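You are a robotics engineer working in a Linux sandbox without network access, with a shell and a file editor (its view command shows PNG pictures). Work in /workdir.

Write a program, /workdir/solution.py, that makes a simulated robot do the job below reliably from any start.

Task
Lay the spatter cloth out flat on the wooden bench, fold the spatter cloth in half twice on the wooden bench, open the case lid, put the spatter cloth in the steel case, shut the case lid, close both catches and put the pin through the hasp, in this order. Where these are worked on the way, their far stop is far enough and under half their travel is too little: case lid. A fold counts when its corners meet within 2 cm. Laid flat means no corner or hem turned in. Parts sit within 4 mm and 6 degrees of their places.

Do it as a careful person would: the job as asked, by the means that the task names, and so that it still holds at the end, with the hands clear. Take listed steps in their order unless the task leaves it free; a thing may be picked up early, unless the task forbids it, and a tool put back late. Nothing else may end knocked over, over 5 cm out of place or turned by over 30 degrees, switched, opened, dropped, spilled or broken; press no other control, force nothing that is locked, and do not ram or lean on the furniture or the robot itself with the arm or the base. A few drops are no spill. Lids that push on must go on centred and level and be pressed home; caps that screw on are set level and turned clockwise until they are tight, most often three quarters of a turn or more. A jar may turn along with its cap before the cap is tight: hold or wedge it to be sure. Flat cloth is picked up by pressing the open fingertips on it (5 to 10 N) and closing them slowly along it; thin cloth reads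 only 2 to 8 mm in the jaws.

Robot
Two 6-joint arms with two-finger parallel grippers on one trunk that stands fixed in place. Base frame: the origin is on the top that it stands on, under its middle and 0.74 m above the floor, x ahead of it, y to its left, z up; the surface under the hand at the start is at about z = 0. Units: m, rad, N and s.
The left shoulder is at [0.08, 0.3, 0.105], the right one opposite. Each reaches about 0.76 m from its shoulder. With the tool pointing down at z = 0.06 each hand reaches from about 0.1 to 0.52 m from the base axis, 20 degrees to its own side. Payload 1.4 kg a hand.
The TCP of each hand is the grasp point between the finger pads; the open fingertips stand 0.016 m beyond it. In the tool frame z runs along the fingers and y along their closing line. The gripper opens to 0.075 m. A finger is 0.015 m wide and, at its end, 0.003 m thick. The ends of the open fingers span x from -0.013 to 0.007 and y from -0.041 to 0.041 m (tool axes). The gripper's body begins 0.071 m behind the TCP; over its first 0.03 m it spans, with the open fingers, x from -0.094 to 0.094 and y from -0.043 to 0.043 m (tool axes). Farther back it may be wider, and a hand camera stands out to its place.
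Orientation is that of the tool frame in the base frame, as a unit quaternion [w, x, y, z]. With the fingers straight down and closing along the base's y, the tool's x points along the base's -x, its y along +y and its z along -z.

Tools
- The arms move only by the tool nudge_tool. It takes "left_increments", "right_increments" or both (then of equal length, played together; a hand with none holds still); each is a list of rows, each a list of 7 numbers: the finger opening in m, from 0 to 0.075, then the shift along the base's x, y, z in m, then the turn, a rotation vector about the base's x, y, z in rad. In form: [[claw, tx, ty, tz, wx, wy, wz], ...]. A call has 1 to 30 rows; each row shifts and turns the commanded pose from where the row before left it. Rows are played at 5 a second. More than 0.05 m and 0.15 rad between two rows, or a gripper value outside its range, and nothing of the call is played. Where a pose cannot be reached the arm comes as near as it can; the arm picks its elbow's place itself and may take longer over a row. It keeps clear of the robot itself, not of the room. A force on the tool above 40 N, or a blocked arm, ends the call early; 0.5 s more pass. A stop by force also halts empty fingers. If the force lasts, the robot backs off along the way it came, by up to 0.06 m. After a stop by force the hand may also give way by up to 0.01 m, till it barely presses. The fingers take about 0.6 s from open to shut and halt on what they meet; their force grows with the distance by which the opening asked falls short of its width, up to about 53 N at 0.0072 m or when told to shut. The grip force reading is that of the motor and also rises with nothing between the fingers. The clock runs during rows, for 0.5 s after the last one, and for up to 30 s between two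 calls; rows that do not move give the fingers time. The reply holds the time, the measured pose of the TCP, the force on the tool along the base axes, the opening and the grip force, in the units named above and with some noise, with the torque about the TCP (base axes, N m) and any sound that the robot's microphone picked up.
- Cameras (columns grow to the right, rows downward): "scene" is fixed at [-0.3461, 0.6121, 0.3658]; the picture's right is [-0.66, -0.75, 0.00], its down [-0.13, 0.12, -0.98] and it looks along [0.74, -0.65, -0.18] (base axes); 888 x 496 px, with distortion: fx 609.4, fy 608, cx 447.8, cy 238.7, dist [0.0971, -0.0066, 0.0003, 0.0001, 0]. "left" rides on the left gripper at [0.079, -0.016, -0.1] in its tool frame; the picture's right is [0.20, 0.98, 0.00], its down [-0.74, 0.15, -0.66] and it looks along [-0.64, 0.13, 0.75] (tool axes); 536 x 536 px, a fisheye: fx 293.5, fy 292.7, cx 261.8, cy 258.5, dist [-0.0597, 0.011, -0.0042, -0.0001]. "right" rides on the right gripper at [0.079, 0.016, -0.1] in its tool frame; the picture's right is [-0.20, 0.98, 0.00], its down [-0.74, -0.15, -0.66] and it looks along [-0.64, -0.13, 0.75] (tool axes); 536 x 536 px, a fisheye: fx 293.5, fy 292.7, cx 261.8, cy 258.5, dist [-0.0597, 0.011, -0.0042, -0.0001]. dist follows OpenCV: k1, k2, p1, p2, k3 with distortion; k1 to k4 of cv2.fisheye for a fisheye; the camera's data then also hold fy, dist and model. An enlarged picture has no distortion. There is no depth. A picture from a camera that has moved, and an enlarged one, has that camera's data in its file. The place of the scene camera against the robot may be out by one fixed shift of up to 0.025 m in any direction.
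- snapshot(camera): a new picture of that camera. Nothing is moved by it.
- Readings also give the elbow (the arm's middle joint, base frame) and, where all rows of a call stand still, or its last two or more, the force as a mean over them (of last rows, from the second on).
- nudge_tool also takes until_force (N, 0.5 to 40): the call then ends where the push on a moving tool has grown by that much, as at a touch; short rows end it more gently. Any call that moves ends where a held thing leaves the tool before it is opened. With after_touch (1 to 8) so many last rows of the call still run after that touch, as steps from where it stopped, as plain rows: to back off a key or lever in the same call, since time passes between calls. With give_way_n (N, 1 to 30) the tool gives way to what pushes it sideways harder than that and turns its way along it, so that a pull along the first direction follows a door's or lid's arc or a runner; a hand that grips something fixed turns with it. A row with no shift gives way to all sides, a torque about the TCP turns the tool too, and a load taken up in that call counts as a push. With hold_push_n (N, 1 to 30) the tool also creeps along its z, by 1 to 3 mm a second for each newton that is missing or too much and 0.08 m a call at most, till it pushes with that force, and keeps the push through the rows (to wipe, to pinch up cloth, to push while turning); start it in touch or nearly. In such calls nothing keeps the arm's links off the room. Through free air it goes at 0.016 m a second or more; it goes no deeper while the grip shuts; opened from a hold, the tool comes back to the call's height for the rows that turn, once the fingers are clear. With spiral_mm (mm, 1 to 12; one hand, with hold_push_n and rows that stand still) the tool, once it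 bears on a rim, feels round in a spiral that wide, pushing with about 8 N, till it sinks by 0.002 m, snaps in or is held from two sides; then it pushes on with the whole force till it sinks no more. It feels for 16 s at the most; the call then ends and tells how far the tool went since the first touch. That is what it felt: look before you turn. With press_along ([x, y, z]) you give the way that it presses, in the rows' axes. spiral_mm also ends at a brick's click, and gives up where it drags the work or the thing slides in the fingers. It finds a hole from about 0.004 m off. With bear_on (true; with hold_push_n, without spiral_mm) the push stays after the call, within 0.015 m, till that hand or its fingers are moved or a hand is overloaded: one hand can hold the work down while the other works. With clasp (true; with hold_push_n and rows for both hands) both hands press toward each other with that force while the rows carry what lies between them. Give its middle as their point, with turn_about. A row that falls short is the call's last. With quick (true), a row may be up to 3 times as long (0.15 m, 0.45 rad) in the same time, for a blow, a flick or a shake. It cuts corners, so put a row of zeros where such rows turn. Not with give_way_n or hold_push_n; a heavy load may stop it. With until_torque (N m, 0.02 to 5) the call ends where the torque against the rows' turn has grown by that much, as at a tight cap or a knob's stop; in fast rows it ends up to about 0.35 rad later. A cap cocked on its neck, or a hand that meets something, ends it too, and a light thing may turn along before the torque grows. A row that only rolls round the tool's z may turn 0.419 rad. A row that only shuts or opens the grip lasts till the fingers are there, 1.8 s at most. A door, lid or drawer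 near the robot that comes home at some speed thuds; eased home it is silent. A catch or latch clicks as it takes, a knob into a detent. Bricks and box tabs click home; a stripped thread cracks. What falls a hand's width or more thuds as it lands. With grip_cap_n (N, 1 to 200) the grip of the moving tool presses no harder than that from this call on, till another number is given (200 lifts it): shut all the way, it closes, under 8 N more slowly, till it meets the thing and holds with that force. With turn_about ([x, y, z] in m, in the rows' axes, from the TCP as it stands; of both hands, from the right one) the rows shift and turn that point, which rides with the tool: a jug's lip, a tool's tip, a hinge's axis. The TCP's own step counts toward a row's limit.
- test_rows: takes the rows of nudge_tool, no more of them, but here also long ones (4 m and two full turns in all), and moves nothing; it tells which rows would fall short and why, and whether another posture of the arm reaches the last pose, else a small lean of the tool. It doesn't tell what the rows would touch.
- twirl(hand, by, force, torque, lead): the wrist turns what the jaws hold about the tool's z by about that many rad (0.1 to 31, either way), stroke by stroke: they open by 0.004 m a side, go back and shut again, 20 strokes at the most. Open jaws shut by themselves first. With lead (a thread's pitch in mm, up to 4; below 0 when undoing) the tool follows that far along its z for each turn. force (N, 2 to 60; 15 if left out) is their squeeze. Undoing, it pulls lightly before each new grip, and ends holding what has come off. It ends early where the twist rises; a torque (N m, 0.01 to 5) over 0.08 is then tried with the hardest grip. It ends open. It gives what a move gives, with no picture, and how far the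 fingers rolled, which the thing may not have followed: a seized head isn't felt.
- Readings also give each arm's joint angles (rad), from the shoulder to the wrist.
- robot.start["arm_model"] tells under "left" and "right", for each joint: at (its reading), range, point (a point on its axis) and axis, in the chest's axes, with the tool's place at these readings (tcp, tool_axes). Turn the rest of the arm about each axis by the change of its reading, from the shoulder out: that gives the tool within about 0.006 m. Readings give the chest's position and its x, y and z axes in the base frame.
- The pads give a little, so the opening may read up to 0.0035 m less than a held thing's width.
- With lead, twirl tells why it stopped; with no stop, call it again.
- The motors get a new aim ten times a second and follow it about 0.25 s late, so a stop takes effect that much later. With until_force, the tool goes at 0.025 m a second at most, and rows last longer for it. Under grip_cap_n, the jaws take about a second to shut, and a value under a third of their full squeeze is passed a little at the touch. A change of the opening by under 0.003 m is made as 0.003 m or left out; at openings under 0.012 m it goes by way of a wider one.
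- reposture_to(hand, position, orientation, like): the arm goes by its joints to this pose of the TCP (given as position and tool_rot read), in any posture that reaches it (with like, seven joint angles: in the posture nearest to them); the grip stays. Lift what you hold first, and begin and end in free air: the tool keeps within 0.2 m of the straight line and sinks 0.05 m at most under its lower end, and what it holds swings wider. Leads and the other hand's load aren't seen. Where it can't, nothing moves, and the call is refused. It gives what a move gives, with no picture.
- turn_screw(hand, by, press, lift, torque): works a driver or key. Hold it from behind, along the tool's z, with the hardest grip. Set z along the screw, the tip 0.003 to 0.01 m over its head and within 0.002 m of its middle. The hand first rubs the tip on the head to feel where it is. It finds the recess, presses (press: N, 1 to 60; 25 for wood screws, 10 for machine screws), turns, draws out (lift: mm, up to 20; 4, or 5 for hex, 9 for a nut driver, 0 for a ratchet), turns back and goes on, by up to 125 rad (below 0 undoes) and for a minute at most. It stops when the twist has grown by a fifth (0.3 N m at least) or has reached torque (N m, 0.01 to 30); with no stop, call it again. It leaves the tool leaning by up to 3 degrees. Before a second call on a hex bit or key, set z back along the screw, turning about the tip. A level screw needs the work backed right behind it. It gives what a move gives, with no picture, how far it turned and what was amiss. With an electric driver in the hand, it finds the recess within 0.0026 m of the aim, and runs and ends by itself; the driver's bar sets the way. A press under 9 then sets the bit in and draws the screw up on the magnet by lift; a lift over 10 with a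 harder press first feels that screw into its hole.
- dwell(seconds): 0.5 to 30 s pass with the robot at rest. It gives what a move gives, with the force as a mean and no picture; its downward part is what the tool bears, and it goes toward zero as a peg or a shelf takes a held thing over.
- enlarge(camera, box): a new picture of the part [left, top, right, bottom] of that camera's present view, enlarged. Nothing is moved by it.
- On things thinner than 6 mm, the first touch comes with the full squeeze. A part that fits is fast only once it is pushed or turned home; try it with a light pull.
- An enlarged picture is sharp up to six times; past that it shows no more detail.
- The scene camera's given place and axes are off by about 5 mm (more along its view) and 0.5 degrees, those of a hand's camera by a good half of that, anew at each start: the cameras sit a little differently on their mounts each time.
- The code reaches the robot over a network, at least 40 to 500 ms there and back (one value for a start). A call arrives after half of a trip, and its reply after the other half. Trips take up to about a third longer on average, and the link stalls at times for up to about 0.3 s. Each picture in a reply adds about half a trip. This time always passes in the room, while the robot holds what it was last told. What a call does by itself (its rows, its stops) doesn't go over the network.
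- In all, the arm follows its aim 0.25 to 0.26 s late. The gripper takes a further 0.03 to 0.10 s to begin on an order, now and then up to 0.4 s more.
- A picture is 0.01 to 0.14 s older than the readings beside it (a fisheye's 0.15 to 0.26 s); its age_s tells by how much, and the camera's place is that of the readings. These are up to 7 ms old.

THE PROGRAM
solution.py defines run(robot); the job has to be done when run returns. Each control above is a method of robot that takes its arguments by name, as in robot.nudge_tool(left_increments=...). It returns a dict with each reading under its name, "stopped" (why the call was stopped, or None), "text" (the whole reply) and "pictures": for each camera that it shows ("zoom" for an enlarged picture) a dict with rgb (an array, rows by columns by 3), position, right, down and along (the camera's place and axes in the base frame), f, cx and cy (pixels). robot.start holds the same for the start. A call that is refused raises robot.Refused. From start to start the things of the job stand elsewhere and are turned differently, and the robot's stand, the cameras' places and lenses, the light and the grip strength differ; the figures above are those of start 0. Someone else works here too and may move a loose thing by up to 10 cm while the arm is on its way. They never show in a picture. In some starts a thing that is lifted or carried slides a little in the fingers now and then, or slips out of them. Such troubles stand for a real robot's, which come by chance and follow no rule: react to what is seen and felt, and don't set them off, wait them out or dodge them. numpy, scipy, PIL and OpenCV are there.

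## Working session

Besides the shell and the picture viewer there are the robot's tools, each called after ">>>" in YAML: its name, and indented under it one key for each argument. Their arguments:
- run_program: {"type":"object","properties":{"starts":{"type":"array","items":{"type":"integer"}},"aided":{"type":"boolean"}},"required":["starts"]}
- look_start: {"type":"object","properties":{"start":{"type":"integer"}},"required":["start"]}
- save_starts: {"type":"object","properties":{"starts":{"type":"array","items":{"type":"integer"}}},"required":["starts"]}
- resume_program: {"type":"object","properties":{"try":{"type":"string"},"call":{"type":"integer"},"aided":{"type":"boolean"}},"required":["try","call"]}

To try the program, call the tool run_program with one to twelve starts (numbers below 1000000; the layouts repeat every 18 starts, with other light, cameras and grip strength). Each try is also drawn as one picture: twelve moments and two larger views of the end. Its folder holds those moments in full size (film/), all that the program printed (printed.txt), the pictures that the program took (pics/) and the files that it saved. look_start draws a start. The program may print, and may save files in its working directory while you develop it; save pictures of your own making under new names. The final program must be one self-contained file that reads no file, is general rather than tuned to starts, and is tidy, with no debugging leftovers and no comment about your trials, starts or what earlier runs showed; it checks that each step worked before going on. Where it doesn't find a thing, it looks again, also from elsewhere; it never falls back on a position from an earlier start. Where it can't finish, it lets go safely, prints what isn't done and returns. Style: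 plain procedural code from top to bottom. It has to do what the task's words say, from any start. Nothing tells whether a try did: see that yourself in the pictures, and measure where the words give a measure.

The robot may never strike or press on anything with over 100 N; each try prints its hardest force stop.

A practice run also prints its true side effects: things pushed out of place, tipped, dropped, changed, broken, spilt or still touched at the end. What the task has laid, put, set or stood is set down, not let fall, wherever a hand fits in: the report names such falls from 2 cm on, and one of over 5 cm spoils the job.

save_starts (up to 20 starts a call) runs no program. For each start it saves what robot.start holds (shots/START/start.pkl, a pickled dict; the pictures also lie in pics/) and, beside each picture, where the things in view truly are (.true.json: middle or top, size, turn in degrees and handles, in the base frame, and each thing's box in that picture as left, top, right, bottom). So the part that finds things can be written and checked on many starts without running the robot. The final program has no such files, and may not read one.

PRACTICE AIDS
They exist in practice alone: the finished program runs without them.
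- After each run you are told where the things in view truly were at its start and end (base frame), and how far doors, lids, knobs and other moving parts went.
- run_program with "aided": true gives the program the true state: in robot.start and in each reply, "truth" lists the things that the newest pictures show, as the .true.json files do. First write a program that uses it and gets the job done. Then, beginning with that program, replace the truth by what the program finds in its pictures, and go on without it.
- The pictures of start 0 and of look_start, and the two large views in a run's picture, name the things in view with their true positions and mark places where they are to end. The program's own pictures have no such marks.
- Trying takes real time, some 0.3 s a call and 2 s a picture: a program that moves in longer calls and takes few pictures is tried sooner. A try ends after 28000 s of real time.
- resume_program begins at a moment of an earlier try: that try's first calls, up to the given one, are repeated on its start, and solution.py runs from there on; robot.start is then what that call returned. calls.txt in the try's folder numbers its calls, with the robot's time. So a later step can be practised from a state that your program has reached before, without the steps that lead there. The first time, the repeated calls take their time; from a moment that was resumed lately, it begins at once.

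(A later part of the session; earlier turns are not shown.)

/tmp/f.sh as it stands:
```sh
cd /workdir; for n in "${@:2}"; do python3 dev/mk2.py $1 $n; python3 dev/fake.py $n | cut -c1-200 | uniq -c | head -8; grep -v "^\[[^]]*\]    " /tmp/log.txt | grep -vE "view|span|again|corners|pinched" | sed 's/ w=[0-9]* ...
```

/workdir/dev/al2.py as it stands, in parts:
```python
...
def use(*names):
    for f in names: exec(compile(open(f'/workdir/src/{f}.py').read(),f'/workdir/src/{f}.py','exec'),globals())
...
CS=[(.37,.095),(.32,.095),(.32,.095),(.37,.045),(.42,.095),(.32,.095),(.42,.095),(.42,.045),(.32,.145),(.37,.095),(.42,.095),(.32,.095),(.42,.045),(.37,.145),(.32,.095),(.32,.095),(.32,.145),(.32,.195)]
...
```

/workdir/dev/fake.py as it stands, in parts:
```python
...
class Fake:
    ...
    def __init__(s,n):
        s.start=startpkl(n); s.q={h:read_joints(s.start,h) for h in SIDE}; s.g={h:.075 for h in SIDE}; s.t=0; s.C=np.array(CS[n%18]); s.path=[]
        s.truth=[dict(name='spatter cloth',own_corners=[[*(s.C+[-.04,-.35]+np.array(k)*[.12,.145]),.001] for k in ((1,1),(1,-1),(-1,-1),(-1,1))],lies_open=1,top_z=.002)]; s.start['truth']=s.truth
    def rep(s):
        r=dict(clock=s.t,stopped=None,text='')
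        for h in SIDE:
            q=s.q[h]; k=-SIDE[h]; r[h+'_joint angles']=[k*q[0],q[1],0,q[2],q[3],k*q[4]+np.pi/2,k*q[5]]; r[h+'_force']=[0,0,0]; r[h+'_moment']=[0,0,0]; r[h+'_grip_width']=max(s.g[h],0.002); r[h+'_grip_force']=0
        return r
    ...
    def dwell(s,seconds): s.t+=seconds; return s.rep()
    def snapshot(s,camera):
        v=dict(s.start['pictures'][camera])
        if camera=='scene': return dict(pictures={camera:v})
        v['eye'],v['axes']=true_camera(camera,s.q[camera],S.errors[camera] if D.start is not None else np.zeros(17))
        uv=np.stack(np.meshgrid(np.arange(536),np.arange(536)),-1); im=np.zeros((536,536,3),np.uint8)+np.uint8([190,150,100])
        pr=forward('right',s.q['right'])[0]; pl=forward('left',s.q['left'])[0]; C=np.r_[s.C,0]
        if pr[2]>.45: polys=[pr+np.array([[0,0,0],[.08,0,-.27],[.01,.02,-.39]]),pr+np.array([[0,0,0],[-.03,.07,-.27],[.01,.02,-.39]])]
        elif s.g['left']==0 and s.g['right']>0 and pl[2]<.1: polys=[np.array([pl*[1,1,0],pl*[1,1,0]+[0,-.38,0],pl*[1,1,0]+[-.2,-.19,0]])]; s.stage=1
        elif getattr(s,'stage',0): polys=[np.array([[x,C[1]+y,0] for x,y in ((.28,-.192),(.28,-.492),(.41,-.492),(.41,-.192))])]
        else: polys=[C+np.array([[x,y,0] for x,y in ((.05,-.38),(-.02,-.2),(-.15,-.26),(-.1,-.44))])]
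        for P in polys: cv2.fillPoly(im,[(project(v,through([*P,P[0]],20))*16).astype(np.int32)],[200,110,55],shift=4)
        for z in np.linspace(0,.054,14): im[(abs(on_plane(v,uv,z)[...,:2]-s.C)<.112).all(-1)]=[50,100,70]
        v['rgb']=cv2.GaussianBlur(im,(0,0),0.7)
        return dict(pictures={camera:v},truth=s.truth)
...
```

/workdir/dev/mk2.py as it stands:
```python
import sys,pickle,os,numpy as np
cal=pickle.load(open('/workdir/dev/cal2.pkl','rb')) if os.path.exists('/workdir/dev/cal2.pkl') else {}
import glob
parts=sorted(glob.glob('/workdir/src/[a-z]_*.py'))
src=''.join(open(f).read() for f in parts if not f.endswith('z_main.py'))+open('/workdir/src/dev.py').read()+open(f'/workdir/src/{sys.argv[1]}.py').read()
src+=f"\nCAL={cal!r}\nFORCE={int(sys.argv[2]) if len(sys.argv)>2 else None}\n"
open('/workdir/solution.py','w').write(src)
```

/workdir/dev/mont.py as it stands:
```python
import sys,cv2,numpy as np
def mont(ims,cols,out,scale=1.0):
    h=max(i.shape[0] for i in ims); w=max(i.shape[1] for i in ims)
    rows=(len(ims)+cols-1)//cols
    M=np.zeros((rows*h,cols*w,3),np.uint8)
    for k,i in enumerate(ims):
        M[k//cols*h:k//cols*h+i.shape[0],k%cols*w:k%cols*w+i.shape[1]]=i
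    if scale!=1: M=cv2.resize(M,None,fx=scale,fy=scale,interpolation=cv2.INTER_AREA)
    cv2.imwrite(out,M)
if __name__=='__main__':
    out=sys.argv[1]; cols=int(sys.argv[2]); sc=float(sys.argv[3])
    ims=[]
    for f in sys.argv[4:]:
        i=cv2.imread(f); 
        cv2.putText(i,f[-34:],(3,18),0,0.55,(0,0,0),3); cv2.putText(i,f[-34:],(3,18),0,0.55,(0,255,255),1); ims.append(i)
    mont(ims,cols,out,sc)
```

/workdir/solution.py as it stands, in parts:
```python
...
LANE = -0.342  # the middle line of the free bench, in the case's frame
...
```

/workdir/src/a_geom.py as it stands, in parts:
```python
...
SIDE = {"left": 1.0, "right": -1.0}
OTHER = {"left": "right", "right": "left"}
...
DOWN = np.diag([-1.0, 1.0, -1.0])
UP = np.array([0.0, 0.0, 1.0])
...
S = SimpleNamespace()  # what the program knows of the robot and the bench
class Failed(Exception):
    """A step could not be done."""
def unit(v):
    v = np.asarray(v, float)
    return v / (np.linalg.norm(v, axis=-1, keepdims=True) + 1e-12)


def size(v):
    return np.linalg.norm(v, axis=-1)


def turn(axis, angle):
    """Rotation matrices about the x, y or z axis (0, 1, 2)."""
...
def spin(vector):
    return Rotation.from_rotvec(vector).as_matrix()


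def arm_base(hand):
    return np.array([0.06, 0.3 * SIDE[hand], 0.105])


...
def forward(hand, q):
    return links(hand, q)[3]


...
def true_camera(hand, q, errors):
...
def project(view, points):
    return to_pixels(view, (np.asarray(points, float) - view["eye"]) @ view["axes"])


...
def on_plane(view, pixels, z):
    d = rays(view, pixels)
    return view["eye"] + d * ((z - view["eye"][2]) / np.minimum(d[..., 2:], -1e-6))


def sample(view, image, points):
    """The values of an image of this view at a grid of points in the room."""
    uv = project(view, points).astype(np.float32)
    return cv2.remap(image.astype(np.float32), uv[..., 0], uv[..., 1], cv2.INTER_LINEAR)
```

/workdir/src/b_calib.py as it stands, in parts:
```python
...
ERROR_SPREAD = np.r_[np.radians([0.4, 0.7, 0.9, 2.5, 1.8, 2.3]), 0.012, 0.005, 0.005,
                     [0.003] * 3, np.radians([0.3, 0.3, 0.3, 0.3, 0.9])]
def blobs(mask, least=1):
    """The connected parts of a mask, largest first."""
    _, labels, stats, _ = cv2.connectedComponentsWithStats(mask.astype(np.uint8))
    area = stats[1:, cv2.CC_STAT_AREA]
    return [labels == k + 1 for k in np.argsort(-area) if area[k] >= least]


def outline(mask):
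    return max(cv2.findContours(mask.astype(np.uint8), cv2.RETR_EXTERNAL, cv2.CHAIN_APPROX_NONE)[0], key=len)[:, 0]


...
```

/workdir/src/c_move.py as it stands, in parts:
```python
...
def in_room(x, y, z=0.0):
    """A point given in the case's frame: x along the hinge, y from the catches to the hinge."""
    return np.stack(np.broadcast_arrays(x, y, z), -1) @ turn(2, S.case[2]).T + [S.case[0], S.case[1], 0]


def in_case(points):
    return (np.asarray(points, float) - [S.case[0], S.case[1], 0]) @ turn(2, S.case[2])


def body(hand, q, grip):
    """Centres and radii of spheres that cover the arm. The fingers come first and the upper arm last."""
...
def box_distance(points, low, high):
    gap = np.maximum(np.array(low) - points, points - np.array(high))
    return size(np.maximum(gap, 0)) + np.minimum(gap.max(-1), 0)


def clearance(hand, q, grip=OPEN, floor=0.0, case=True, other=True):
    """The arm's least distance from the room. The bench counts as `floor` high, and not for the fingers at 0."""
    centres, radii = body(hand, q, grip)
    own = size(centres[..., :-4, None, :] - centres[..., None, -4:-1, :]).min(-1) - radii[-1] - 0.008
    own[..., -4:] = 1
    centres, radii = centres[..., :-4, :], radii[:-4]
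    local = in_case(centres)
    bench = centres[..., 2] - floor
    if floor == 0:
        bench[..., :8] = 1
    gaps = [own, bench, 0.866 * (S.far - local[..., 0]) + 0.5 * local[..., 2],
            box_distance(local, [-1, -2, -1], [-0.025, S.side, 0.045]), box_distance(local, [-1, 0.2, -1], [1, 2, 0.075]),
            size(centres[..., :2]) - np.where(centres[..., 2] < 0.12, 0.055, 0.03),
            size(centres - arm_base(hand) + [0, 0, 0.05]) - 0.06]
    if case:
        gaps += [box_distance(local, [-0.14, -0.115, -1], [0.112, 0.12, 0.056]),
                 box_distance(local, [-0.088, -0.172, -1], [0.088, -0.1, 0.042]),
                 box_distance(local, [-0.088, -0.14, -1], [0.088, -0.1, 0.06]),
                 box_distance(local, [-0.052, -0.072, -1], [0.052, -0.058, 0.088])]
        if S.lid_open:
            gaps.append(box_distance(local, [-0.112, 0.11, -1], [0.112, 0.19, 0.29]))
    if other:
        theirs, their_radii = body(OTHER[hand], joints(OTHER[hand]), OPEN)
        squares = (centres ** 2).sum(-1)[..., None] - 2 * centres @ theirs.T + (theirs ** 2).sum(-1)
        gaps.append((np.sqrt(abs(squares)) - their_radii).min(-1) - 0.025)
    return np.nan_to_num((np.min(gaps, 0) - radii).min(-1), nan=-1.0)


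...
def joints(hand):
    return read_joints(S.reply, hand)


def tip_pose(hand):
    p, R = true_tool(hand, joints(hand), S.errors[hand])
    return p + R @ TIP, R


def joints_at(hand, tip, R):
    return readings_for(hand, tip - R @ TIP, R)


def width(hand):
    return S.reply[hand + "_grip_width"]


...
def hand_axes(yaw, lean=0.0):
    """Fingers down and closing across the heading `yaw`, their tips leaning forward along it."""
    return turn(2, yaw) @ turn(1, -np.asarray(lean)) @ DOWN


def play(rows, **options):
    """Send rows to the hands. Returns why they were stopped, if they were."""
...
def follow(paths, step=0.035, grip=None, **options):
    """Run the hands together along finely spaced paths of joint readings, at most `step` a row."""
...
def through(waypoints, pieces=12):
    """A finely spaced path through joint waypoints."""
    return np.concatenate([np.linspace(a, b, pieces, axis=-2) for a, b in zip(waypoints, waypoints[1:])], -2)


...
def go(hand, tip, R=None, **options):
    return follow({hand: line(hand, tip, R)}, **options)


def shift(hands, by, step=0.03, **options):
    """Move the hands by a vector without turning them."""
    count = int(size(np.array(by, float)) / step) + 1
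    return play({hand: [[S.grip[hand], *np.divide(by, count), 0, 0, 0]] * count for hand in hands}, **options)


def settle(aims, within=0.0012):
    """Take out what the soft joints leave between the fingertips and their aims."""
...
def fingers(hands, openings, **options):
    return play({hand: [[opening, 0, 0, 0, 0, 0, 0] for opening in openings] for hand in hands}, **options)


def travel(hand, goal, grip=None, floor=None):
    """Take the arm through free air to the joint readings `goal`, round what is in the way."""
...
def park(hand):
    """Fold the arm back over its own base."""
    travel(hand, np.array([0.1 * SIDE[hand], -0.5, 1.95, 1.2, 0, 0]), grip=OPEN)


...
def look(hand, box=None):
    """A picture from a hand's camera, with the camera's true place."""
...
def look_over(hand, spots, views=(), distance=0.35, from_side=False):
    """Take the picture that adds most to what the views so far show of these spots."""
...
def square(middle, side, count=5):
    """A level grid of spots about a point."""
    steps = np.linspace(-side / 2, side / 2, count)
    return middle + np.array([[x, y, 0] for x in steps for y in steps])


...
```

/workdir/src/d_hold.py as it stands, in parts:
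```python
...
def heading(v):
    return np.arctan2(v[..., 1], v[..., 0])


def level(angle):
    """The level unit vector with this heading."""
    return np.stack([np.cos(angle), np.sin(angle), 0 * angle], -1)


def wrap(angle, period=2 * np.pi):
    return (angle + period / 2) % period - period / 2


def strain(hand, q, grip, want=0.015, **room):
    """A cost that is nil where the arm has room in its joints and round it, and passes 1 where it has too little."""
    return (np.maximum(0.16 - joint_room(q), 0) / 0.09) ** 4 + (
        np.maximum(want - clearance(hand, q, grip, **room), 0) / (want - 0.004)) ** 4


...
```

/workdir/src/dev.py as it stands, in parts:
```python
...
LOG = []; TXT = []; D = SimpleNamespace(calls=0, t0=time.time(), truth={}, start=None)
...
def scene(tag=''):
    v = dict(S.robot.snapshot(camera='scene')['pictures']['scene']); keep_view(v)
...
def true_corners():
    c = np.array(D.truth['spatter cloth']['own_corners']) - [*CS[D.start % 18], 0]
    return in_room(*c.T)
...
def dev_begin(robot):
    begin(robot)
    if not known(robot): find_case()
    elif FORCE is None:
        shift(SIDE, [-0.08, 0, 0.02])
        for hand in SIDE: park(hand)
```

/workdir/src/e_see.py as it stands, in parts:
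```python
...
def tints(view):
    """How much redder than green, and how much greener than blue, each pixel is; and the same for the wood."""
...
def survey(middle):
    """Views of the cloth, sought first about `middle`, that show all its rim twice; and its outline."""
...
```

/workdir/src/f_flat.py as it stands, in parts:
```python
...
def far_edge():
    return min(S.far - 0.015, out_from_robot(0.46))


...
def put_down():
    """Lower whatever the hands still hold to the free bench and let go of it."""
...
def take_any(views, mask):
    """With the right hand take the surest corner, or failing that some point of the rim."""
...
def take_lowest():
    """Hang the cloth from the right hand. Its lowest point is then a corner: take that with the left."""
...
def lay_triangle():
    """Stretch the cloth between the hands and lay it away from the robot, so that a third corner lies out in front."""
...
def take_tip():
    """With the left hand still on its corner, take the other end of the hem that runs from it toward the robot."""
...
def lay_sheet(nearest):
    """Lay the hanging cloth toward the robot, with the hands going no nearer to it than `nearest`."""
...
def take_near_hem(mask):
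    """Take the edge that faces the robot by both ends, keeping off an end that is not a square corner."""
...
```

```bash
cd /workdir; cat > src/h_case.py <<'E'


# ---------------------------------------------------------------- the lid and the catches

HINGE, HANDLE = np.array([0, 0.115, 0.05]), np.array([0, -0.065, 0.081])  # in the case's frame, when shut
LID_STOP = np.radians(102)
CATCH_PIVOT, CATCH_TAB = np.array([0, -0.118, 0.015]), np.array([0, -0.135, 0.0625])
CATCH_OPEN, CATCH_X = np.radians(50), (-0.07, 0.07)


def swung(points, pivot, angle):
    """Where points of the case lie in the room when turned by angles about an axis along the hinge."""
    return in_room(*np.moveaxis((turn(0, angle) @ (points - pivot)[..., None])[..., 0] + pivot, -1, 0))


def best_path(hand, options, grip, **room):
    """Of several (cost, fingertip places, tool axes), the one that leaves the arm the most room."""
    costs = []
    for cost, tips, R in options:
        q = joints_at(hand, tips, R)
        costs.append(cost + np.nan_to_num(strain(hand, q, grip, **room) + 0.03 * (q[:, 4:] ** 2).sum(1), nan=1e6).max())
    note("best_path", hand, min(costs), options[np.argmin(costs)][2][0][:, 2], options[np.argmin(costs)][2][0][:, 0])  # dev
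    if min(costs) > 6:
        raise Failed("a place is out of reach")
    return options[np.argmin(costs)][1:]


def along_path(hand, tips, R):
    """Joint readings that repeat a planned path from where the hand is."""
    return joints_at(hand, tips, R)


def swing_lid(first, last):
    """Take the lid's handle with the left hand and swing it from one angle to another. True if the hand kept it."""
    angles, options = np.linspace(first, last, 30), []
    for lean in np.arange(-0.4, 0.61, 0.1):
        for tilt, share in ((0, 0.7), (0, 0.6), (0.2, 0.6), (0.2, 0.5)):
            R = turn(2, S.case[2]) @ turn(0, -tilt - share * angles) @ hand_axes(0, lean)
            options.append((lean ** 2 + tilt ** 2 + (0.7 - share) ** 2, swung(HANDLE, HINGE, -angles) + 0.011 * R[:, :, 2], R))
    tips, R = best_path("left", options, 0.012, case=False)
    travel("left", joints_at("left", tips[0] - 0.06 * R[0, :, 2], R[0]), grip=0.034)
    look("left")  # dev
    go("left", tips[0] - 0.018 * R[0, :, 2], R[0], step=0.02)
    settle({"left": tips[0] - 0.018 * R[0, :, 2]}, 0.002)
    shift(["left"], 0.018 * R[0, :, 2], 0.01)
    settle({"left": tips[0]}, 0.003)
    fingers(["left"], [0] * 6, grip_cap_n=15)
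    look("left")  # dev
    path = joints_at("left", tips, R)
    kept = 0.004 < width("left") < 0.02 and not follow({"left": path[:26]}, 0.015) and not follow({"left": path[25:]}, 0.005)
    kept = kept and 0.004 < width("left") < 0.02
    note("lid", kept, tip_pose("left")[0] - tips[-1], D.truth["case lid"]["now"])  # dev
    scene()  # dev
    fingers(["left"], [0.02, 0.034, 0.034], grip_cap_n=200)
    shift(["left"], -0.06 * R[-1, :, 2], 0.02)
    return kept


def push_catch(x):
    """Lift a catch's tab along its arc on the slanting side of the right hand's shut fingers, and press it home."""
    angles, options = np.linspace(CATCH_OPEN + 0.2, -0.2, 20), []
    tabs = swung(CATCH_TAB + [x, 0, 0], CATCH_PIVOT, angles)
    for slant in (0.7, 0.8, 0.9):
        for roll in np.arange(4) * np.pi / 2:
            for bearing in (-0.2, 0, 0.2):
                R = turn(2, S.case[2] + np.pi / 2 + bearing) @ turn(1, -slant) @ turn(2, roll) @ DOWN
                face = unit(np.cross(R[:, 2], -level(S.case[2])))
                options.append(((slant - 0.8) ** 2 + bearing ** 2, tabs + 0.011 * R[:, 2] - 0.006 * face, np.array([R] * len(tabs))))
    tips, R = best_path("right", options, 0, case=False)
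    ready = tips[0] - 0.04 * level(S.case[2] + np.pi / 2) + 0.015 * UP
    travel("right", joints_at("right", ready + 0.04 * UP, R[0]), grip=0, floor=0.02)
    go("right", ready, R[0], step=0.02)
    go("right", tips[0], R[0], step=0.015)
    settle({"right": tips[0]}, 0.002)
    look("right"); scene()  # dev
    follow({"right": joints_at("right", tips, R)}, 0.006)
    for _ in range(4):  # dev
        scene(); note("catch", [(k, t["now"]) for k, t in D.truth.items() if "catch" in k])  # dev
        if "click" in S.reply["text"]: break  # dev
        shift(["right"], 0.008 * level(S.case[2] + np.pi / 2), 0.004)  # dev
    look("right")  # dev
    go("right", tips[-1] - 0.07 * R[0, :, 2], R[0])


# ---------------------------------------------------------------- the pin

HASP = (0, -0.1265, 0.054)  # the top of its hole
PIN_RADIUS, PIN_REACH = 0.0075, 0.041  # of the head; from the head's middle to the point


def yellowness(view):
    red, yellow = tints(view)
    return np.where(red < 0.35, yellow, 0)


def pins_in(view):
    """The pins that a view shows lying on the bench: the middle of the head, the way to the point, and a score."""
    found, (red, yellow) = [], tints(view)
    for part in blobs(yellowness(view) > 0.55, 12)[:8]:
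        rim = on_plane(view, outline(part), PIN_RADIUS)
        head = on_plane(view, np.argwhere(part).mean(0)[::-1], PIN_RADIUS)
        if not 0.007 < size(rim - head).max() < 0.019:
            continue
        ways = level(np.radians(np.arange(0, 360, 1.0)))
        shank = head + ways[:, None] * np.arange(0.015, 0.038, 0.001)[:, None]
        aside = np.cross(UP, ways)[:, None]
        steel = [np.mean([sample(view, -yellow - red, shank + d * aside).mean(1) for d in ds], 0)
                 for ds in ((-0.0015, 0, 0.0015), (-0.0065,), (0.0065,))]
        score = steel[0] - np.maximum(steel[1], steel[2]).clip(0)
        best = np.argmax(score)
        near = (ways @ ways[best] > 0.96) * np.maximum(score - score[best] / 2, 0)
        note("pin?", in_case(head), score[best], np.degrees(heading(ways[best])), size(rim - head).max())  # dev
        if score[best] > 0.12:
            found.append(SimpleNamespace(head=head, way=unit(near @ ways), score=score[best]))
    return sorted(found, key=lambda pin: -pin.score)


def close_up(hand, point, span):
    """An enlarged picture of so wide a part of the room about a point."""
    view = dict(S.robot.start["pictures"][hand])
    view["eye"], view["axes"] = true_camera(hand, joints(hand), S.errors[hand])
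    half = max(span / 2 / size(point - view["eye"]) * view["f"], 45)
    middle = np.clip(project(view, point), half, np.array(view["rgb"].shape[1::-1]) - 1 - half)
    return look(hand, [*(middle - half), *(middle + half)])


def find_pin(near=None):
    """Look for the pin where it was last, then all over the free bench."""
    places = [(0.15, 0.13, "left"), (0.17, -0.05, "left"), (0.3, -0.15, "right"), (0.3, -0.35, "right"), (0.3, 0.25, "left")]
    if near is not None:
        places.insert(0, (*near[:2], "left" if in_case(near)[1] > -0.16 else "right"))
    for x, y, hand in 2 * places:
        park(OTHER[hand])
        pins = [pin for pin in pins_in(look_over(hand, square([x, y, 0], 0.2), distance=0.3)) if in_case(pin.head)[1] < 0.2]
        if pins:
            return pin_seen(hand, pins[0]) or pins[0]
    raise Failed("the pin was not found")


def pin_seen(hand, pin):
    """The pin as an enlarged picture shows it, or None if it is no longer about there."""
    pins = [p for p in pins_in(close_up(hand, pin.head + 0.015 * pin.way, 0.14)) if size(p.head - pin.head) < 0.02]
    t = D.truth["locking pin"]; note("pin", *((pins[0].head + 0.016 * pins[0].way - S.case * [1, 1, 0] + [*CS[D.start % 18], 0] - t["centre"], np.degrees(heading(pins[0].way)), t["yaw"]) if pins else ()))  # dev
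    return pins[0] if pins else None


def pin_poses(hand, points, R, grip):
    """The cost of holding the pin's head at these points with these axes, and of coming down on them."""
    cost = 0
    for rise in (0, 0.05):
        q = joints_at(hand, points + 0.004 * R[..., 2] + rise * UP, R)
        cost = cost + strain(hand, q, grip, 0.01, other=False) + 0.02 * np.nan_to_num((q[..., 4:] ** 2).sum(-1))
    return cost


def pin_grips(hand, pin, leans):
    """Tool axes that close across the pin and lean toward its point, either way round; their leans and costs."""
    leans, flips = (a.ravel() for a in np.meshgrid(leans, (0, np.pi)))
    R = hand_axes(heading(pin.way), leans) @ turn(2, flips)
    return R, leans, pin_poses(hand, pin.head, R, 0.035)


def take_pin(hand, pin, R):
    """Grip the pin by its head. Returns the head's place and the way to the point in tool axes, or None."""
    travel(hand, joints_at(hand, pin.head + 0.05 * UP, R), grip=0.035, floor=0.03)
    seen = pin_seen(hand, pin)
    if seen is None or seen.way @ pin.way < 0.9:
        return None
    R = turn(2, wrap(heading(seen.way) - heading(pin.way))) @ R
    aim = seen.head + 0.004 * R[:, 2]
    go(hand, aim + 0.02 * UP, R, step=0.02)
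    settle({hand: aim + 0.018 * UP}, 0.001)
    shift([hand], -0.016 * UP, 0.008)
    settle({hand: aim + 0.001 * UP}, 0.0015)
    tip, R = tip_pose(hand)
    fingers([hand], [0.026, 0.02, 0.014, 0.008, 0, 0, 0])
    look(hand)  # dev
    shift([hand], 0.07 * UP, 0.015)
    if holds_pin(hand):
        return (seen.head - tip) @ R * [1, 0, 1], unit(seen.way @ R * [1, 0, 1])
    fingers([hand], [0.035] * 2)
    return None


def holds_pin(hand):
    return 0.009 < width(hand) < 0.018


def upright(way):
    """All tool axes with which a pin held that way points straight down, and those that lay it level."""
    yaws = np.radians(np.arange(0, 360, 10))
    return turn(2, yaws) @ spin(unit(np.cross(way, -UP) + [0, 1e-9, 0]) * np.arccos(-way[2]))


def insert_pin(hand, head, way):
    """Stand the pin over the hasp and lower it through. True if it went all the way in."""
    R = upright(way)
    hole = in_room(*HASP)
    tips = hole + 0.011 * UP - R @ head
    cost = sum(strain(hand, joints_at(hand, tips + rise * UP, R), 0.03, 0.01, case=False, other=False) for rise in (0, 0.05))
    for k in range(len(R)):
        centres, radii = body(hand, joints_at(hand, tips[k], R[k]), 0.03)
        cost[k] += 2000 * np.nan_to_num(np.maximum(radii + 0.008 - box_distance(in_case(centres), [-0.112, -0.14, 0], [0.112, 0.12, 0.065]), 0)[6:] ** 2, nan=1).sum()
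    cost += 0.05 * np.nan_to_num((joints_at(hand, tips, R)[:, 4:] ** 2).sum(1))
    tip, R = tips[np.argmin(cost)], R[np.argmin(cost)]
    note("insert", hand, cost.min(), R[:, 2], R[:, 0])  # dev
    travel(hand, joints_at(hand, tip + 0.075 * UP, R))
    go(hand, tip + 0.04 * UP, R, step=0.015)
    settle({hand: tip + 0.036 * UP})
    close_up(hand, hole + 0.015 * UP, 0.09)  # dev
    for _ in range(2):  # dev
        look_over(OTHER[hand], [hole + 0.005 * UP, hole + 0.02 * UP], LOG[-2:-1] if _ else (), 0.25); close_up(OTHER[hand], hole + 0.015 * UP, 0.09)  # dev
    note("pin truth", D.truth["locking pin"], "hole", np.add(HASP, [*CS[D.start % 18], 0]))  # dev
    shift([hand], -0.04 * UP, 0.004, until_force=5)
    if tip_pose(hand)[0][2] > tip[2] + 0.012:
        close_up(OTHER[hand], hole + 0.015 * UP, 0.09)  # dev
        fingers([hand], [0] * 3, hold_push_n=8, press_along=[0, 0, -1], spiral_mm=5)
    close_up(OTHER[hand], hole + 0.015 * UP, 0.09)  # dev
    note("pin depth", tip_pose(hand)[0] - tip)  # dev
    if tip_pose(hand)[0][2] > tip[2] + 0.008:
        return False
    fingers([hand], [0.018, 0.03, 0.03])
    shift([hand], -0.06 * R[:, 2], 0.02)
    close_up(OTHER[hand], hole + 0.015 * UP, 0.09)  # dev
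    return True
E
cat > /tmp/p.py <<'E'
exec(open('/workdir/dev/al2.py').read()); use('b_calib','c_move','d_hold','e_see','f_flat','h_case')
note=lambda *a:0
P=[(.114,.11,70),(.138,.087,-28),(.157,-.052,-169),(.133,.003,-171),(.189,.137,63),(.11,.028,2),(.229,.214,146),(.248,.154,152),(.156,.009,-34),(.316,-.084,-116),(.121,.057,0),(.121,.053,83),(.244,.079,52),(.31,-.034,-85),(.139,.125,-170),(.08,.165,109),(.174,.155,-119),(.078,.104,-110)]
S.errors={h:0*ERROR_SPREAD for h in SIDE}; S.far=.12; S.side=-.505; S.lid_open=False
for s,(x,y,a) in enumerate(P):
    S.case=np.array([*CS[s],0]); o=[]
    for sg in (0,180):
        way=level(np.radians(a+sg)); pin=SimpleNamespace(head=np.array([x,y,.0075])-.016*way,way=way)
        for h in SIDE:
            R,l,c=pin_grips(h,pin,np.arange(-.5,1.1,.1)); f=np.arange(len(c))<len(c)/2
            o.append(f'{h[0]} any {min(c.min(),99):4.1f} lean {min(c[(l>.55)&f].min(),99):4.1f} flip {min(c[(l>.45)&~f].min(),99):4.1f}')
    print(s,' | '.join(o))
E
python3 /tmp/p.py; python3 - <<'E'
import json
for s in (0,1,9): 
    import glob
    print(glob.glob(f'/workdir/shots/{s}/pics/*png'))
E
```

```text
0 l any  0.0 lean 99.0 flip 99.0 | r any  0.0 lean 99.0 flip 99.0 | l any  0.0 lean  0.0 flip  0.2 | r any  0.0 lean 99.0 flip 99.0
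1 l any  0.0 lean  0.0 flip  0.1 | r any  0.1 lean 91.8 flip 99.0 | l any  0.0 lean 99.0 flip 99.0 | r any  0.1 lean 99.0 flip 99.0
2 l any  0.1 lean 99.0 flip 99.0 | r any  0.2 lean 99.0 flip 99.0 | l any  0.1 lean  0.1 flip 99.0 | r any  2.3 lean 99.0 flip 99.0
3 l any  0.1 lean 99.0 flip 99.0 | r any  0.0 lean 99.0 flip 99.0 | l any  0.2 lean 99.0 flip 99.0 | r any  5.6 lean 99.0 flip 99.0
4 l any  0.0 lean 99.0 flip  0.0 | r any  0.0 lean  0.0 flip 99.0 | l any  0.0 lean 17.1 flip  0.8 | r any  0.0 lean 99.0 flip 99.0
5 l any 99.0 lean 99.0 flip 99.0 | r any 41.0 lean 99.0 flip 99.0 | l any  0.7 lean 99.0 flip 99.0 | r any  3.8 lean 99.0 flip 99.0
6 l any  0.2 lean 99.0 flip 99.0 | r any 99.0 lean 99.0 flip 99.0 | l any  3.6 lean 99.0 flip 99.0 | r any 99.0 lean 99.0 flip 99.0
7 l any 12.7 lean 99.0 flip 99.0 | r any 99.0 lean 99.0 flip 99.0 | l any  0.0 lean  0.0 flip 99.0 | r any 37.6 lean 99.0 flip 99.0
8 l any  0.1 lean  0.1 flip 99.0 | r any  0.1 lean 99.0 flip 99.0 | l any  9.9 lean 99.0 flip 99.0 | r any  4.0 lean  4.0 flip 99.0
9 l any 99.0 lean 99.0 flip 99.0 | r any 99.0 lean 99.0 flip 99.0 | l any  0.6 lean 99.0 flip 99.0 | r any  0.0 lean  0.0 flip 99.0
10 l any  0.0 lean 99.0 flip 99.0 | r any  0.1 lean 99.0 flip 99.0 | l any  0.0 lean 99.0 flip  8.3 | r any  0.0 lean 99.0 flip  8.3
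11 l any  0.0 lean 99.0 flip 30.5 | r any  0.0 lean  0.0 flip 99.0 | l any  0.0 lean  0.0 flip 99.0 | r any  0.0 lean 99.0 flip 99.0
12 l any  0.0 lean 60.5 flip  0.0 | r any  0.0 lean  0.0 flip 99.0 | l any  0.1 lean 99.0 flip 99.0 | r any 24.9 lean 99.0 flip 99.0
13 l any 99.0 lean 99.0 flip 99.0 | r any 99.0 lean 99.0 flip 99.0 | l any  0.0 lean 99.0 flip 99.0 | r any  0.0 lean  0.0 flip  0.5
14 l any  0.1 lean 99.0 flip 99.0 | r any  0.1 lean 99.0 flip 99.0 | l any  0.1 lean  7.2 flip 99.0 | r any  0.1 lean 20.5 flip 99.0
15 l any  0.0 lean 99.0 flip  0.0 | r any  0.0 lean  0.0 flip 99.0 | l any  0.0 lean 99.0 flip 99.0 | r any  0.0 lean 99.0 flip 99.0
16 l any 99.0 lean 99.0 flip 99.0 | r any 99.0 lean 99.0 flip 99.0 | l any 85.4 lean 99.0 flip 85.4 | r any 99.0 lean 99.0 flip 99.0
17 l any  0.6 lean 97.5 flip 99.0 | r any  0.2 lean 99.0 flip 99.0 | l any  3.9 lean 99.0 flip 99.0 | r any 90.0 lean 99.0 flip 99.0
['/workdir/shots/0/pics/000_scene.png', '/workdir/shots/0/pics/000_left.png', '/workdir/shots/0/pics/000_right.png']
['/workdir/shots/1/pics/000_scene.png', '/workdir/shots/1/pics/000_left.png', '/workdir/shots/1/pics/000_right.png']
['/workdir/shots/9/pics/000_scene.png', '/workdir/shots/9/pics/000_left.png', '/workdir/shots/9/pics/000_right.png']
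```

```bash
cd /workdir; python3 - <<'E'
p='src/c_move.py'; s=open(p).read()
s=s.replace('''[box_distance(local, [-0.14, -0.115, -1], [0.112, 0.12, 0.056]),''','''[box_distance(local, [-0.112, -0.115, -1], [0.112, 0.12, 0.056]),
                 box_distance(local, [-0.14, -0.087, -1], [0, -0.063, 0.056]),''')
open(p,'w').write(s)
p='src/h_case.py'; s=open(p).read()
a=s.index('def along_path'); b=s.index('def swing_lid'); s=s[:a]+s[b:]
a=s.index('def pin_grips'); b=s.index('def take_pin')
s=s[:a]+'''def slanting_grip(pin):
    """The right hand's axes for a grip in which the pin can be stood upright, and their cost."""
    R = hand_axes(heading(-pin.way), -PIN_SLANT)
    return R, pin_poses("right", pin.head, R, 0.035)


def easy_grip(pin):
    """Any hand and axes with which the pin can be picked up, and their cost."""
    skew, flip, lean = (a.ravel() for a in np.meshgrid(np.arange(-0.6, 0.61, 0.1), (0, np.pi), np.arange(-0.6, 0.61, 0.1)))
    R = hand_axes(heading(pin.way) + skew + flip, lean)
    costs = {hand: pin_poses(hand, pin.head, R, 0.035) + 6 * skew ** 2 + lean ** 2 for hand in SIDE}
    hand = min(SIDE, key=lambda h: costs[h].min())
    return hand, R[np.argmin(costs[hand])], costs[hand].min()


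def lay_pin(hand, head, way):
    """Lay the held pin on the free bench, turned for the slanting grip. Returns where."""
    x, y, yaw = (a.ravel() for a in np.meshgrid(np.arange(-0.12, 0.05, 0.03), (-0.22, -0.25, -0.28), np.arange(0, 6.3, 0.15)))
    pins = SimpleNamespace(head=in_room(x, y, PIN_RADIUS), way=level(yaw))
    R = turn(2, yaw) @ np.array([way, [0, 1, 0] * np.sign(way[:1]) * -1, np.cross(way, [0, 1, 0]) * -np.sign(way[0])])
    cost = pin_poses(hand, pins.head, R, 0.035) + 3 * slanting_grip(pins)[1] + 5 * size(pins.head - in_room(-0.04, -0.25)) ** 2
    cost += 0.3 * wrap(yaw - heading(arm_base("right") - pins.head)) ** 2
    k = np.argmin(np.nan_to_num(cost, nan=1e9))
    note("lay_pin", hand, in_case(pins.head[k]), yaw[k], cost[k], R[k][:, 2])  # dev
    aim = pins.head[k] - R[k] @ head
    travel(hand, joints_at(hand, aim + 0.06 * UP, R[k]), floor=0.03)
    go(hand, aim + 0.015 * UP, R[k], step=0.015)
    settle({hand: aim + 0.012 * UP})
    shift([hand], -0.012 * UP, 0.006)
    settle({hand: aim}, 0.0015)
    fingers([hand], [0.014, 0.018, 0.024, 0.035])
    shift([hand], 0.07 * UP, 0.02)
    return pins.head[k]


'''+s[b:]
s=s.replace('''PIN_RADIUS, PIN_REACH = 0.0075, 0.041  # of the head; from the head's middle to the point''','''PIN_RADIUS, PIN_REACH = 0.0075, 0.041  # of the head; from the head's middle to the point
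PIN_SLANT = 0.65''')
s=s.replace('''"""All tool axes with which a pin held that way points straight down, and those that lay it level."""''','''"""Tool axes, all round, with which a pin held that way points straight down."""''')
s+='''

def pin_the_hasp():
    near = None
    for _ in range(8):
        pin = find_pin(near)
        near = pin.head
        hand, (R, cost) = "right", slanting_grip(pin)
        slanting = cost < 1
        if not slanting:
            hand, R, cost = easy_grip(pin)
        note("pin grip", hand, slanting, cost, in_case(pin.head))  # dev
        park(OTHER[hand])
        held = take_pin(hand, pin, R)
        if held and slanting and insert_pin(hand, *held):
            return
        if held and holds_pin(hand):
            shift([hand], 0.05 * UP * slanting + 0.001 * UP)
            near = lay_pin(hand, *held)
    raise Failed("the pin is not through the hasp")
'''
open(p,'w').write(s)
E
cat > src/x8.py <<'E'
def report(tag,views,mask):
    t=true_corners(); T=D.truth['spatter cloth']
    note('STATE',tag,T['lies_open'],T['top_z'],in_case(t).round(3),'area',mask.sum()/9e4,'views',len(views),'last',len(LOG)-1)
def hangnote(tag):
    note('HANG',tag,in_case(true_corners()).round(2),D.truth['spatter cloth']['lies_open'])
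def shake():
    hangnote('before')
    if D.start%2==0: return
    rows=[[0,0,0,z,0,0,0] for z in (0.05,0.05,-0.1,0,0.1,-0.1,0,0.1,-0.1,0,0,0,0,0,0)]
    play({h:rows for h in SIDE},quick=True); scene(); hangnote('shaken')
def cloth_part():
    laid=0
    for n in range(8):
        park('left'); views,mask=survey(in_room(far_edge()-.15,LANE)); report(n,views,mask)
        if laid>=3 or S.reply['clock']>380: break
        if laid and take_near_hem(mask):
            laid+=lay_sheet(0.15 if S.case[0]>.34 else 0.19)
        elif laid and S.grip['right']==0: pass
        else:
            laid=0
            if take_any(views,mask) and take_lowest() and lay_triangle() and take_tip(): laid=int(lay_sheet(0.21))
        put_down()
def case_part():
    global LANE
    def shots(*spots):
        for p in spots:
            look_over('right',[p],distance=0.22); close_up('right',p,0.12)
    shots(in_room(0,-.13,.05))
    park('right'); swing_lid(0,LID_STOP+0.02); S.lid_open=True; scene(); note('lid now',D.truth['case lid']['now'])
    look_over('right',square(in_room(0,0,0.02),0.2)); park('right')
    swing_lid(LID_STOP,-0.03); S.lid_open=False; park('left'); scene(); note('lid now',D.truth['case lid']['now'])
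    for x in CATCH_X: push_catch(x)
    shots(in_room(-.07,-.13,.05),in_room(.07,-.13,.05))
    pin_the_hasp(); scene()
def main(robot):
    dev_begin(robot)
    if D.start in (0,10,12,13): case_part()
    else: cloth_part()
E
python3 - <<'E'
p='/workdir/dev/fake.py'; s=open(p).read()
s=s.replace("s.start['truth']=s.truth","s.truth+=[dict(name='case lid',now=0),dict(name='locking pin',centre=[0,0,0],yaw=0)]; s.start['truth']=s.truth; s.pin=(np.array([.133,.05,.0075]),level(np.array(1.0))); s.w={h:.002 for h in SIDE}")
s=s.replace("max(s.g[h],0.002)","max(s.g[h],0.012 if D.start in (0,10,12,13) else 0.002)")
s=s.replace("    def snapshot(s,camera):\n        v=dict(s.start['pictures'][camera])\n","    def enlarge(s,camera,box): return dict(pictures={'zoom':s.snapshot(camera)['pictures'][camera]})\n    def snapshot(s,camera):\n        v=dict(s.start['pictures'][camera])\n")
s=s.replace("        v['rgb']=cv2.Gauss","""        for h in SIDE:
            if s.g[h]==0 and S.reply['clock']>0 and forward(h,s.q[h])[0][2]<.03 and h=='left': s.pin=(np.r_[s.C+[-.04,-.25],.0075],unit((arm_base('right')-np.r_[s.C+[-.04,-.25],0])*[1,1,0]))
        hd,w=s.pin; n=np.cross(UP,w)
        for a,b,r,col in ((0,.041,.003,[150,150,155]),(-.009,.009,.0075,[220,160,30])): cv2.fillPoly(im,[(project(v,[hd+a*w+r*n,hd+b*w+r*n,hd+b*w-r*n,hd+a*w-r*n])*16).astype(np.int32)],col,shift=4)
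        v['rgb']=cv2.Gauss""")
open(p,'w').write(s)
E
bash /tmp/f.sh x8 0 12 | grep -v "pin?" | head -70
```

```text
      1 LIMIT left [0.5307 0.1854 1.5279 1.5419 1.1108 0.4041] [0.3566 0.3102 0.2314]
      1 LIMIT left [0.5738 0.2173 1.4673 1.656  1.1041 0.4995] [0.3506 0.3223 0.2379]
      1 LIMIT left [0.6166 0.251  1.405  1.766  1.094  0.5909] [0.3446 0.3344 0.2444]
      1 LIMIT left [0.6446 0.256  1.3398 1.7092 1.0858 0.6074] [0.3567 0.3536 0.2487]
      1 LIMIT left [0.6727 0.261  1.2745 1.6523 1.0776 0.6238] [0.3682 0.3738 0.2551]
      1 LIMIT left [0.7007 0.2659 1.2094 1.5956 1.0695 0.6403] [0.3789 0.3947 0.2638]
      1 LIMIT left [0.7287 0.2709 1.1442 1.5388 1.0613 0.6567] [0.3885 0.4162 0.2747]
      1 LIMIT left [0.691  0.2516 1.2141 1.5734 1.0579 0.6129] [0.3798 0.3926 0.2656]
[4 t=6] best_path left 0.2084 [0.3894,0.0063,-0.9211] [-0.9209,-0.0149,-0.3894]
[12 t=21] lid True [0.0002,0.0001,0.0001] 0
[16 t=24] lid now 0
[19 t=35] best_path left 0.2073 [0.4024,-0.8007,-0.4437] [-0.9154,-0.3561,-0.1876]
[27 t=53] lid True [-0.0,0.0003,-0.0006] 0
[32 t=59] lid now 0
[32 t=59] best_path right 0.02476 [-0.0116,0.7173,-0.6967] [-0.9999,-0.0162,0.0]
[39 t=67] catch []
[41 t=68] catch []
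[43 t=69] catch []
[45 t=70] catch []
[48 t=73] best_path right 0.06042 [-0.0104,0.6441,-0.7648] [0.0124,-0.7647,-0.6442]
[55 t=82] catch []
[57 t=83] catch []
[59 t=84] catch []
[61 t=85] catch []
[74 t=101] pin [0.1393,0.0635,0.0075] 56.76 0
[74 t=101] pin grip right False 0.003403 [-0.2402,-0.041,0.0075]
[77 t=106] pin [0.1389,0.063,0.0075] 57.63 0
[84 t=115] lay_pin right [-0.12,-0.22,0.0075] 6 24.56 [0.0,-0.0,-1.0]
[97 t=133] pin [0.139,0.0631,0.0075] 57.11 0
[97 t=133] pin grip right False 0.00328 [-0.2404,-0.0414,0.0075]
[100 t=138] pin [0.1391,0.063,0.0075] 57.08 0
[107 t=147] lay_pin right [-0.12,-0.22,0.0075] 6 24.56 [0.0,-0.0,-1.0]
[120 t=166] pin [0.139,0.0631,0.0075] 57.56 0
[120 t=166] pin grip right False 0.003114 [-0.2403,-0.0415,0.0075]
[123 t=171] pin [0.139,0.063,0.0075] 56.73 0
[130 t=180] lay_pin right [-0.12,-0.22,0.0075] 6 24.56 [0.0,-0.0,-1.0]
[140 t=195] pin [0.1394,0.063,0.0075] 55.98 0
[140 t=195] pin grip right False 0.003685 [-0.2402,-0.0414,0.0075]
[143 t=201] pin [0.1389,0.063,0.0075] 57.39 0
[150 t=209] lay_pin right [-0.12,-0.22,0.0075] 6 24.56 [0.0,-0.0,-1.0]
[160 t=224] pin [0.1396,0.0628,0.0075] 55.36 0
[160 t=224] pin grip right False 0.003925 [-0.2402,-0.0415,0.0075]
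[163 t=230] pin [0.1389,0.063,0.0075] 57.4 0
[170 t=239] lay_pin right [-0.12,-0.22,0.0075] 6 24.56 [0.0,-0.0,-1.0]
[180 t=255] pin [0.1391,0.0626,0.0075] 56.95 0
[180 t=255] pin grip right False 0.003327 [-0.2403,-0.0419,0.0075]
[183 t=261] pin [0.139,0.063,0.0075] 57.12 0
[190 t=269] lay_pin right [-0.12,-0.22,0.0075] 6 24.56 [-0.0,0.0,-1.0]
[203 t=287] pin [0.1392,0.0632,0.0075] 57.25 0
[203 t=287] pin grip right False 0.003219 [-0.2402,-0.0414,0.0075]
[206 t=293] pin [0.139,0.063,0.0075] 57.11 0
[213 t=301] lay_pin right [-0.12,-0.22,0.0075] 6 24.56 [-0.0,0.0,-1.0]
[226 t=320] pin [0.1393,0.0635,0.0075] 57.34 0
[226 t=320] pin grip right False 0.003183 [-0.24,-0.0411,0.0075]
[229 t=325] pin [0.139,0.0629,0.0075] 57.57 0
[236 t=334] lay_pin right [-0.12,-0.22,0.0075] 6 24.56 [-0.0,0.0,-1.0]
Traceback (most recent call last):
  File "/workdir/solution.py", line 1427, in run
    try: main(robot)
         ~~~~^^^^^^^
  File "/workdir/solution.py", line 1477, in main
    if D.start in (0,10,12,13): case_part()
                                ~~~~~~~~~^^
  File "/workdir/solution.py", line 1474, in case_part
    pin_the_hasp(); scene()
    ~~~~~~~~~~~~^^
  File "/workdir/solution.py", line 1377, in pin_the_hasp
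    raise Failed("the pin is not through the hasp")
Failed: the pin is not through the hasp
```

```bash
cd /workdir; python3 - <<'E'
p='src/h_case.py'; s=open(p).read()
s=s.replace("PIN_SLANT = 0.65","PIN_SLANT = 0.55")
s=s.replace('''        q = joints_at(hand, tips, R)
        costs.append(cost + np.nan_to_num(strain(hand, q, grip, **room) + 0.03 * (q[:, 4:] ** 2).sum(1), nan=1e6).max())''','''        q = joints_at(hand, np.r_[tips, tips - 0.045 * R[:, :, 2]], np.r_[R, R])
        costs.append(cost + np.nan_to_num(strain(hand, q, grip, **room) + 0.03 * (q[:, 4:] ** 2).sum(1), nan=1e6).max())''')
s=s.replace("for lean in np.arange(-0.4, 0.61, 0.1):\n        for tilt, share in ((0, 0.7), (0, 0.6), (0.2, 0.6), (0.2, 0.5)):","for lean in np.arange(-0.4, 0.81, 0.1):\n        for tilt, share in ((0, 0.7), (0, 0.6), (0, 0.55)):")
s=s.replace("tips[0] - 0.06 * R[0, :, 2], R[0]), grip=0.034)","tips[0] - 0.045 * R[0, :, 2], R[0]), grip=0.032)")
s=s.replace('''[0.02, 0.034, 0.034], grip_cap_n=200)
    shift(["left"], -0.06 * R[-1, :, 2], 0.02)''','''[0.02, 0.03, 0.03], grip_cap_n=200)
    shift(["left"], -0.045 * R[-1, :, 2], 0.02)''')
s=s.replace("aim = seen.head + 0.004 * R[:, 2]","aim = seen.head + 0.004 * R[:, 2] - 0.002 * seen.way")
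open(p,'w').write(s)
E
bash /tmp/f.sh x8 0 12 | grep -vE "pin\?|catch \[" | head -50;  bash /tmp/f.sh x8 7 | head -50
```

```text
      1 t()
      1                                 ~~~~~~~~~^^
      1   File "/workdir/solution.py", line 1474, in case_part
      1     pin_the_hasp(); scene()
      1     ~~~~~~~~~~~~^^
      1   File "/workdir/solution.py", line 1377, in pin_the_hasp
      1     raise Failed("the pin is not through the hasp")
      1 Failed: the pin is not through the hasp
[4 t=6] best_path left 0.4113 [0.5646,0.0091,-0.8253] [-0.8252,-0.0134,-0.5646]
[12 t=21] lid True [0.0001,0.0001,0.0001] 0
[16 t=23] lid now 0
[19 t=35] best_path left 0.3294 [0.4912,-0.7205,-0.4895] [-0.871,-0.4121,-0.2674]
[27 t=50] lid True [0.0,0.0004,-0.0006] 0
[32 t=55] lid now 0
[32 t=55] best_path right 0.02476 [-0.0116,0.7173,-0.6967] [-0.9999,-0.0162,0.0]
[48 t=69] best_path right 0.06671 [-0.0104,0.6441,-0.7648] [0.0124,-0.7647,-0.6442]
[74 t=97] pin [0.1393,0.0635,0.0075] 56.76 0
[74 t=97] pin grip right False 0.003403 [-0.2402,-0.041,0.0075]
[77 t=102] pin [0.1389,0.063,0.0075] 57.63 0
[84 t=111] lay_pin right [-0.12,-0.25,0.0075] 5.1 0.7758 [0.0,-0.0,-1.0]
[97 t=132] pin [0.139,0.0631,0.0075] 57.11 0
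[97 t=132] pin grip right False 0.00328 [-0.2404,-0.0414,0.0075]
[100 t=137] pin [0.1391,0.063,0.0075] 57.08 0
[107 t=145] lay_pin right [-0.12,-0.25,0.0075] 5.1 0.7758 [0.0,-0.0,-1.0]
[120 t=167] pin [0.139,0.0631,0.0075] 57.56 0
[120 t=167] pin grip right False 0.003114 [-0.2403,-0.0415,0.0075]
[123 t=173] pin [0.139,0.063,0.0075] 56.73 0
[130 t=181] lay_pin right [-0.12,-0.25,0.0075] 5.1 0.7758 [-0.0,0.0,-1.0]
[143 t=202] pin [0.1392,0.0635,0.0075] 56.03 0
[143 t=202] pin grip right False 0.003689 [-0.2404,-0.0408,0.0075]
[146 t=207] pin [0.1389,0.0629,0.0075] 57.17 0
[153 t=216] lay_pin right [-0.12,-0.25,0.0075] 5.1 0.7758 [0.0,-0.0,-1.0]
[163 t=231] pin [0.1392,0.0624,0.0075] 55.59 0
[163 t=231] pin grip right False 0.003846 [-0.2406,-0.0419,0.0075]
[166 t=237] pin [0.1391,0.0631,0.0075] 57.09 0
[173 t=245] lay_pin right [-0.12,-0.25,0.0075] 5.1 0.7758 [-0.0,0.0,-1.0]
[183 t=261] pin [0.1385,0.0629,0.0075] 58.1 0
[183 t=261] pin grip right False 0.002949 [-0.2407,-0.0418,0.0075]
[186 t=267] pin [0.1389,0.063,0.0075] 56.91 0
[193 t=275] lay_pin right [-0.12,-0.25,0.0075] 5.1 0.7758 [0.0,-0.0,-1.0]
[206 t=296] pin [0.139,0.0631,0.0075] 56.79 0
[206 t=296] pin grip right False 0.003402 [-0.2405,-0.0414,0.0075]
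[209 t=301] pin [0.139,0.063,0.0075] 57.53 0
[216 t=309] lay_pin right [-0.12,-0.25,0.0075] 5.1 0.7758 [-0.0,0.0,-1.0]
[229 t=330] pin [0.1392,0.0631,0.0075] 57.42 0
[229 t=330] pin grip right False 0.003157 [-0.2401,-0.0415,0.0075]
[232 t=335] pin [0.1391,0.0631,0.0075] 57.14 0
[239 t=343] lay_pin right [-0.12,-0.25,0.0075] 5.1 0.7758 [0.0,-0.0,-1.0]
Traceback (most recent call last):
  File "/workdir/solution.py", line 1427, in run
      1 LIMIT left [-0.9136     nan     nan     nan -0.0764  1.0618] [ 0.4598 -0.1347  0.3556]
[11 t=20] take right [0.049,-0.3792,0.001] cost 0.0381 lean 0 opening 0.044 turn -1.137
[22 t=35] carry right room 0.41 clear 0.04063 jump 0.1868 z [0.96,0.19,0.21] y [-0.23,0.96,0.15]
[28 t=45] lowest [-0.0296,-0.2653,0.218] [-0.0077,0.0147,-0.362]
[30 t=49] lowest [-0.0305,-0.2609,0.218] cost 2.564e-31 [0.5358,-0.8345,0.1288]
[34 t=53] in air 0.002
[34 t=53] carry left room 0.1563 clear 0.05312 jump 0.4344 z [0.25,-0.79,-0.56] y [0.94,0.05,0.35]
[34 t=53] carry right room 0.1325 clear 0.1326 jump 0.3315 z [0.6,-0.15,-0.79] y [-0.03,0.98,-0.21]
[45 t=69] carry left room 0.1473 clear 0.01417 jump 0.2334 z [0.58,-0.12,-0.81] y [0.79,-0.16,0.59]
[45 t=69] carry right room 0.09954 clear 0.02375 jump 0.1171 z [0.03,-0.01,-1.0] y [-0.03,1.0,-0.01]
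[47 t=77] carry right room 0.1494 clear 0.02375 jump 0.03722 z [0.11,-0.07,-0.99] y [-0.03,1.0,-0.07]
[52 t=87] edge [-0.048,-0.534,0.001] [-0.053,-0.507,0.001] -0.934 0.3101
[52 t=87] edge [-0.053,-0.507,0.001] [0.001,-0.511,0.001] 0.06677 0.309
[52 t=87] edge [0.001,-0.511,0.001] [-0.001,-0.221,0.001] -0.9749 0.01946
[52 t=87] edge [-0.001,-0.221,0.001] [-0.016,-0.234,0.001] 0.9504 0.03732
[52 t=87] edge [-0.016,-0.234,0.001] [-0.029,-0.233,0.001] 0.6651 0.0447
[52 t=87] edge [-0.029,-0.233,0.001] [-0.04,-0.253,0.001] 0.9801 0.06684
[52 t=87] edge [-0.04,-0.253,0.001] [-0.07,-0.264,0.001] 0.9389 0.09593
[52 t=87] edge [-0.07,-0.264,0.001] [-0.199,-0.388,0.001] 0.9998 0.2747
[52 t=87] take right [-0.186,-0.375,0.001] cost 0.2218 lean 0.3 opening 0.05 turn 0.8052
[64 t=105] carry left room 0.1398 clear 0.01417 jump 0.09508 z [0.6,-0.65,-0.46] y [0.61,0.01,0.79]
[64 t=105] carry right room 0.1393 clear 0.0282 jump 0.2095 z [0.56,-0.16,-0.81] y [0.82,0.03,0.57]
[72 t=117] HANG before [[0.08,-0.2,0.0],[0.08,-0.49,0.0],[-0.16,-0.49,0.0],[-0.16,-0.2,0.0]] 1
Traceback (most recent call last):
  File "/workdir/solution.py", line 1427, in run
    try: main(robot)
         ~~~~^^^^^^^
  File "/workdir/solution.py", line 1478, in main
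    else: cloth_part()
          ~~~~~~~~~~^^
  File "/workdir/solution.py", line 1461, in cloth_part
  File "/workdir/solution.py", line 1086, in lay_sheet
    places = hang_by_hem(far_edge())
  File "/workdir/solution.py", line 1073, in hang_by_hem
    shake()  # dev
    ~~~~~^^
  File "/workdir/solution.py", line 1450, in shake
    play({h:rows for h in SIDE},quick=True); scene(); hangnote('shaken')
    ~~~~^^^^^^^^^^^^^^^^^^^^^^^^^^^^^^^^^^^
  File "/workdir/solution.py", line 380, in play
    S.reply = S.robot.nudge_tool(**{hand + "_increments": r.tolist() for hand, r in part.items()}, **options)
              ~~~~~~~~~~~~~~~~~~^^^^^^^^^^^^^^^^^^^^^^^^^^^^^^^^^^^^^^^^^^^^^^^^^^^^^^^^^^^^^^^^^^^^^^^^^^^^^
```

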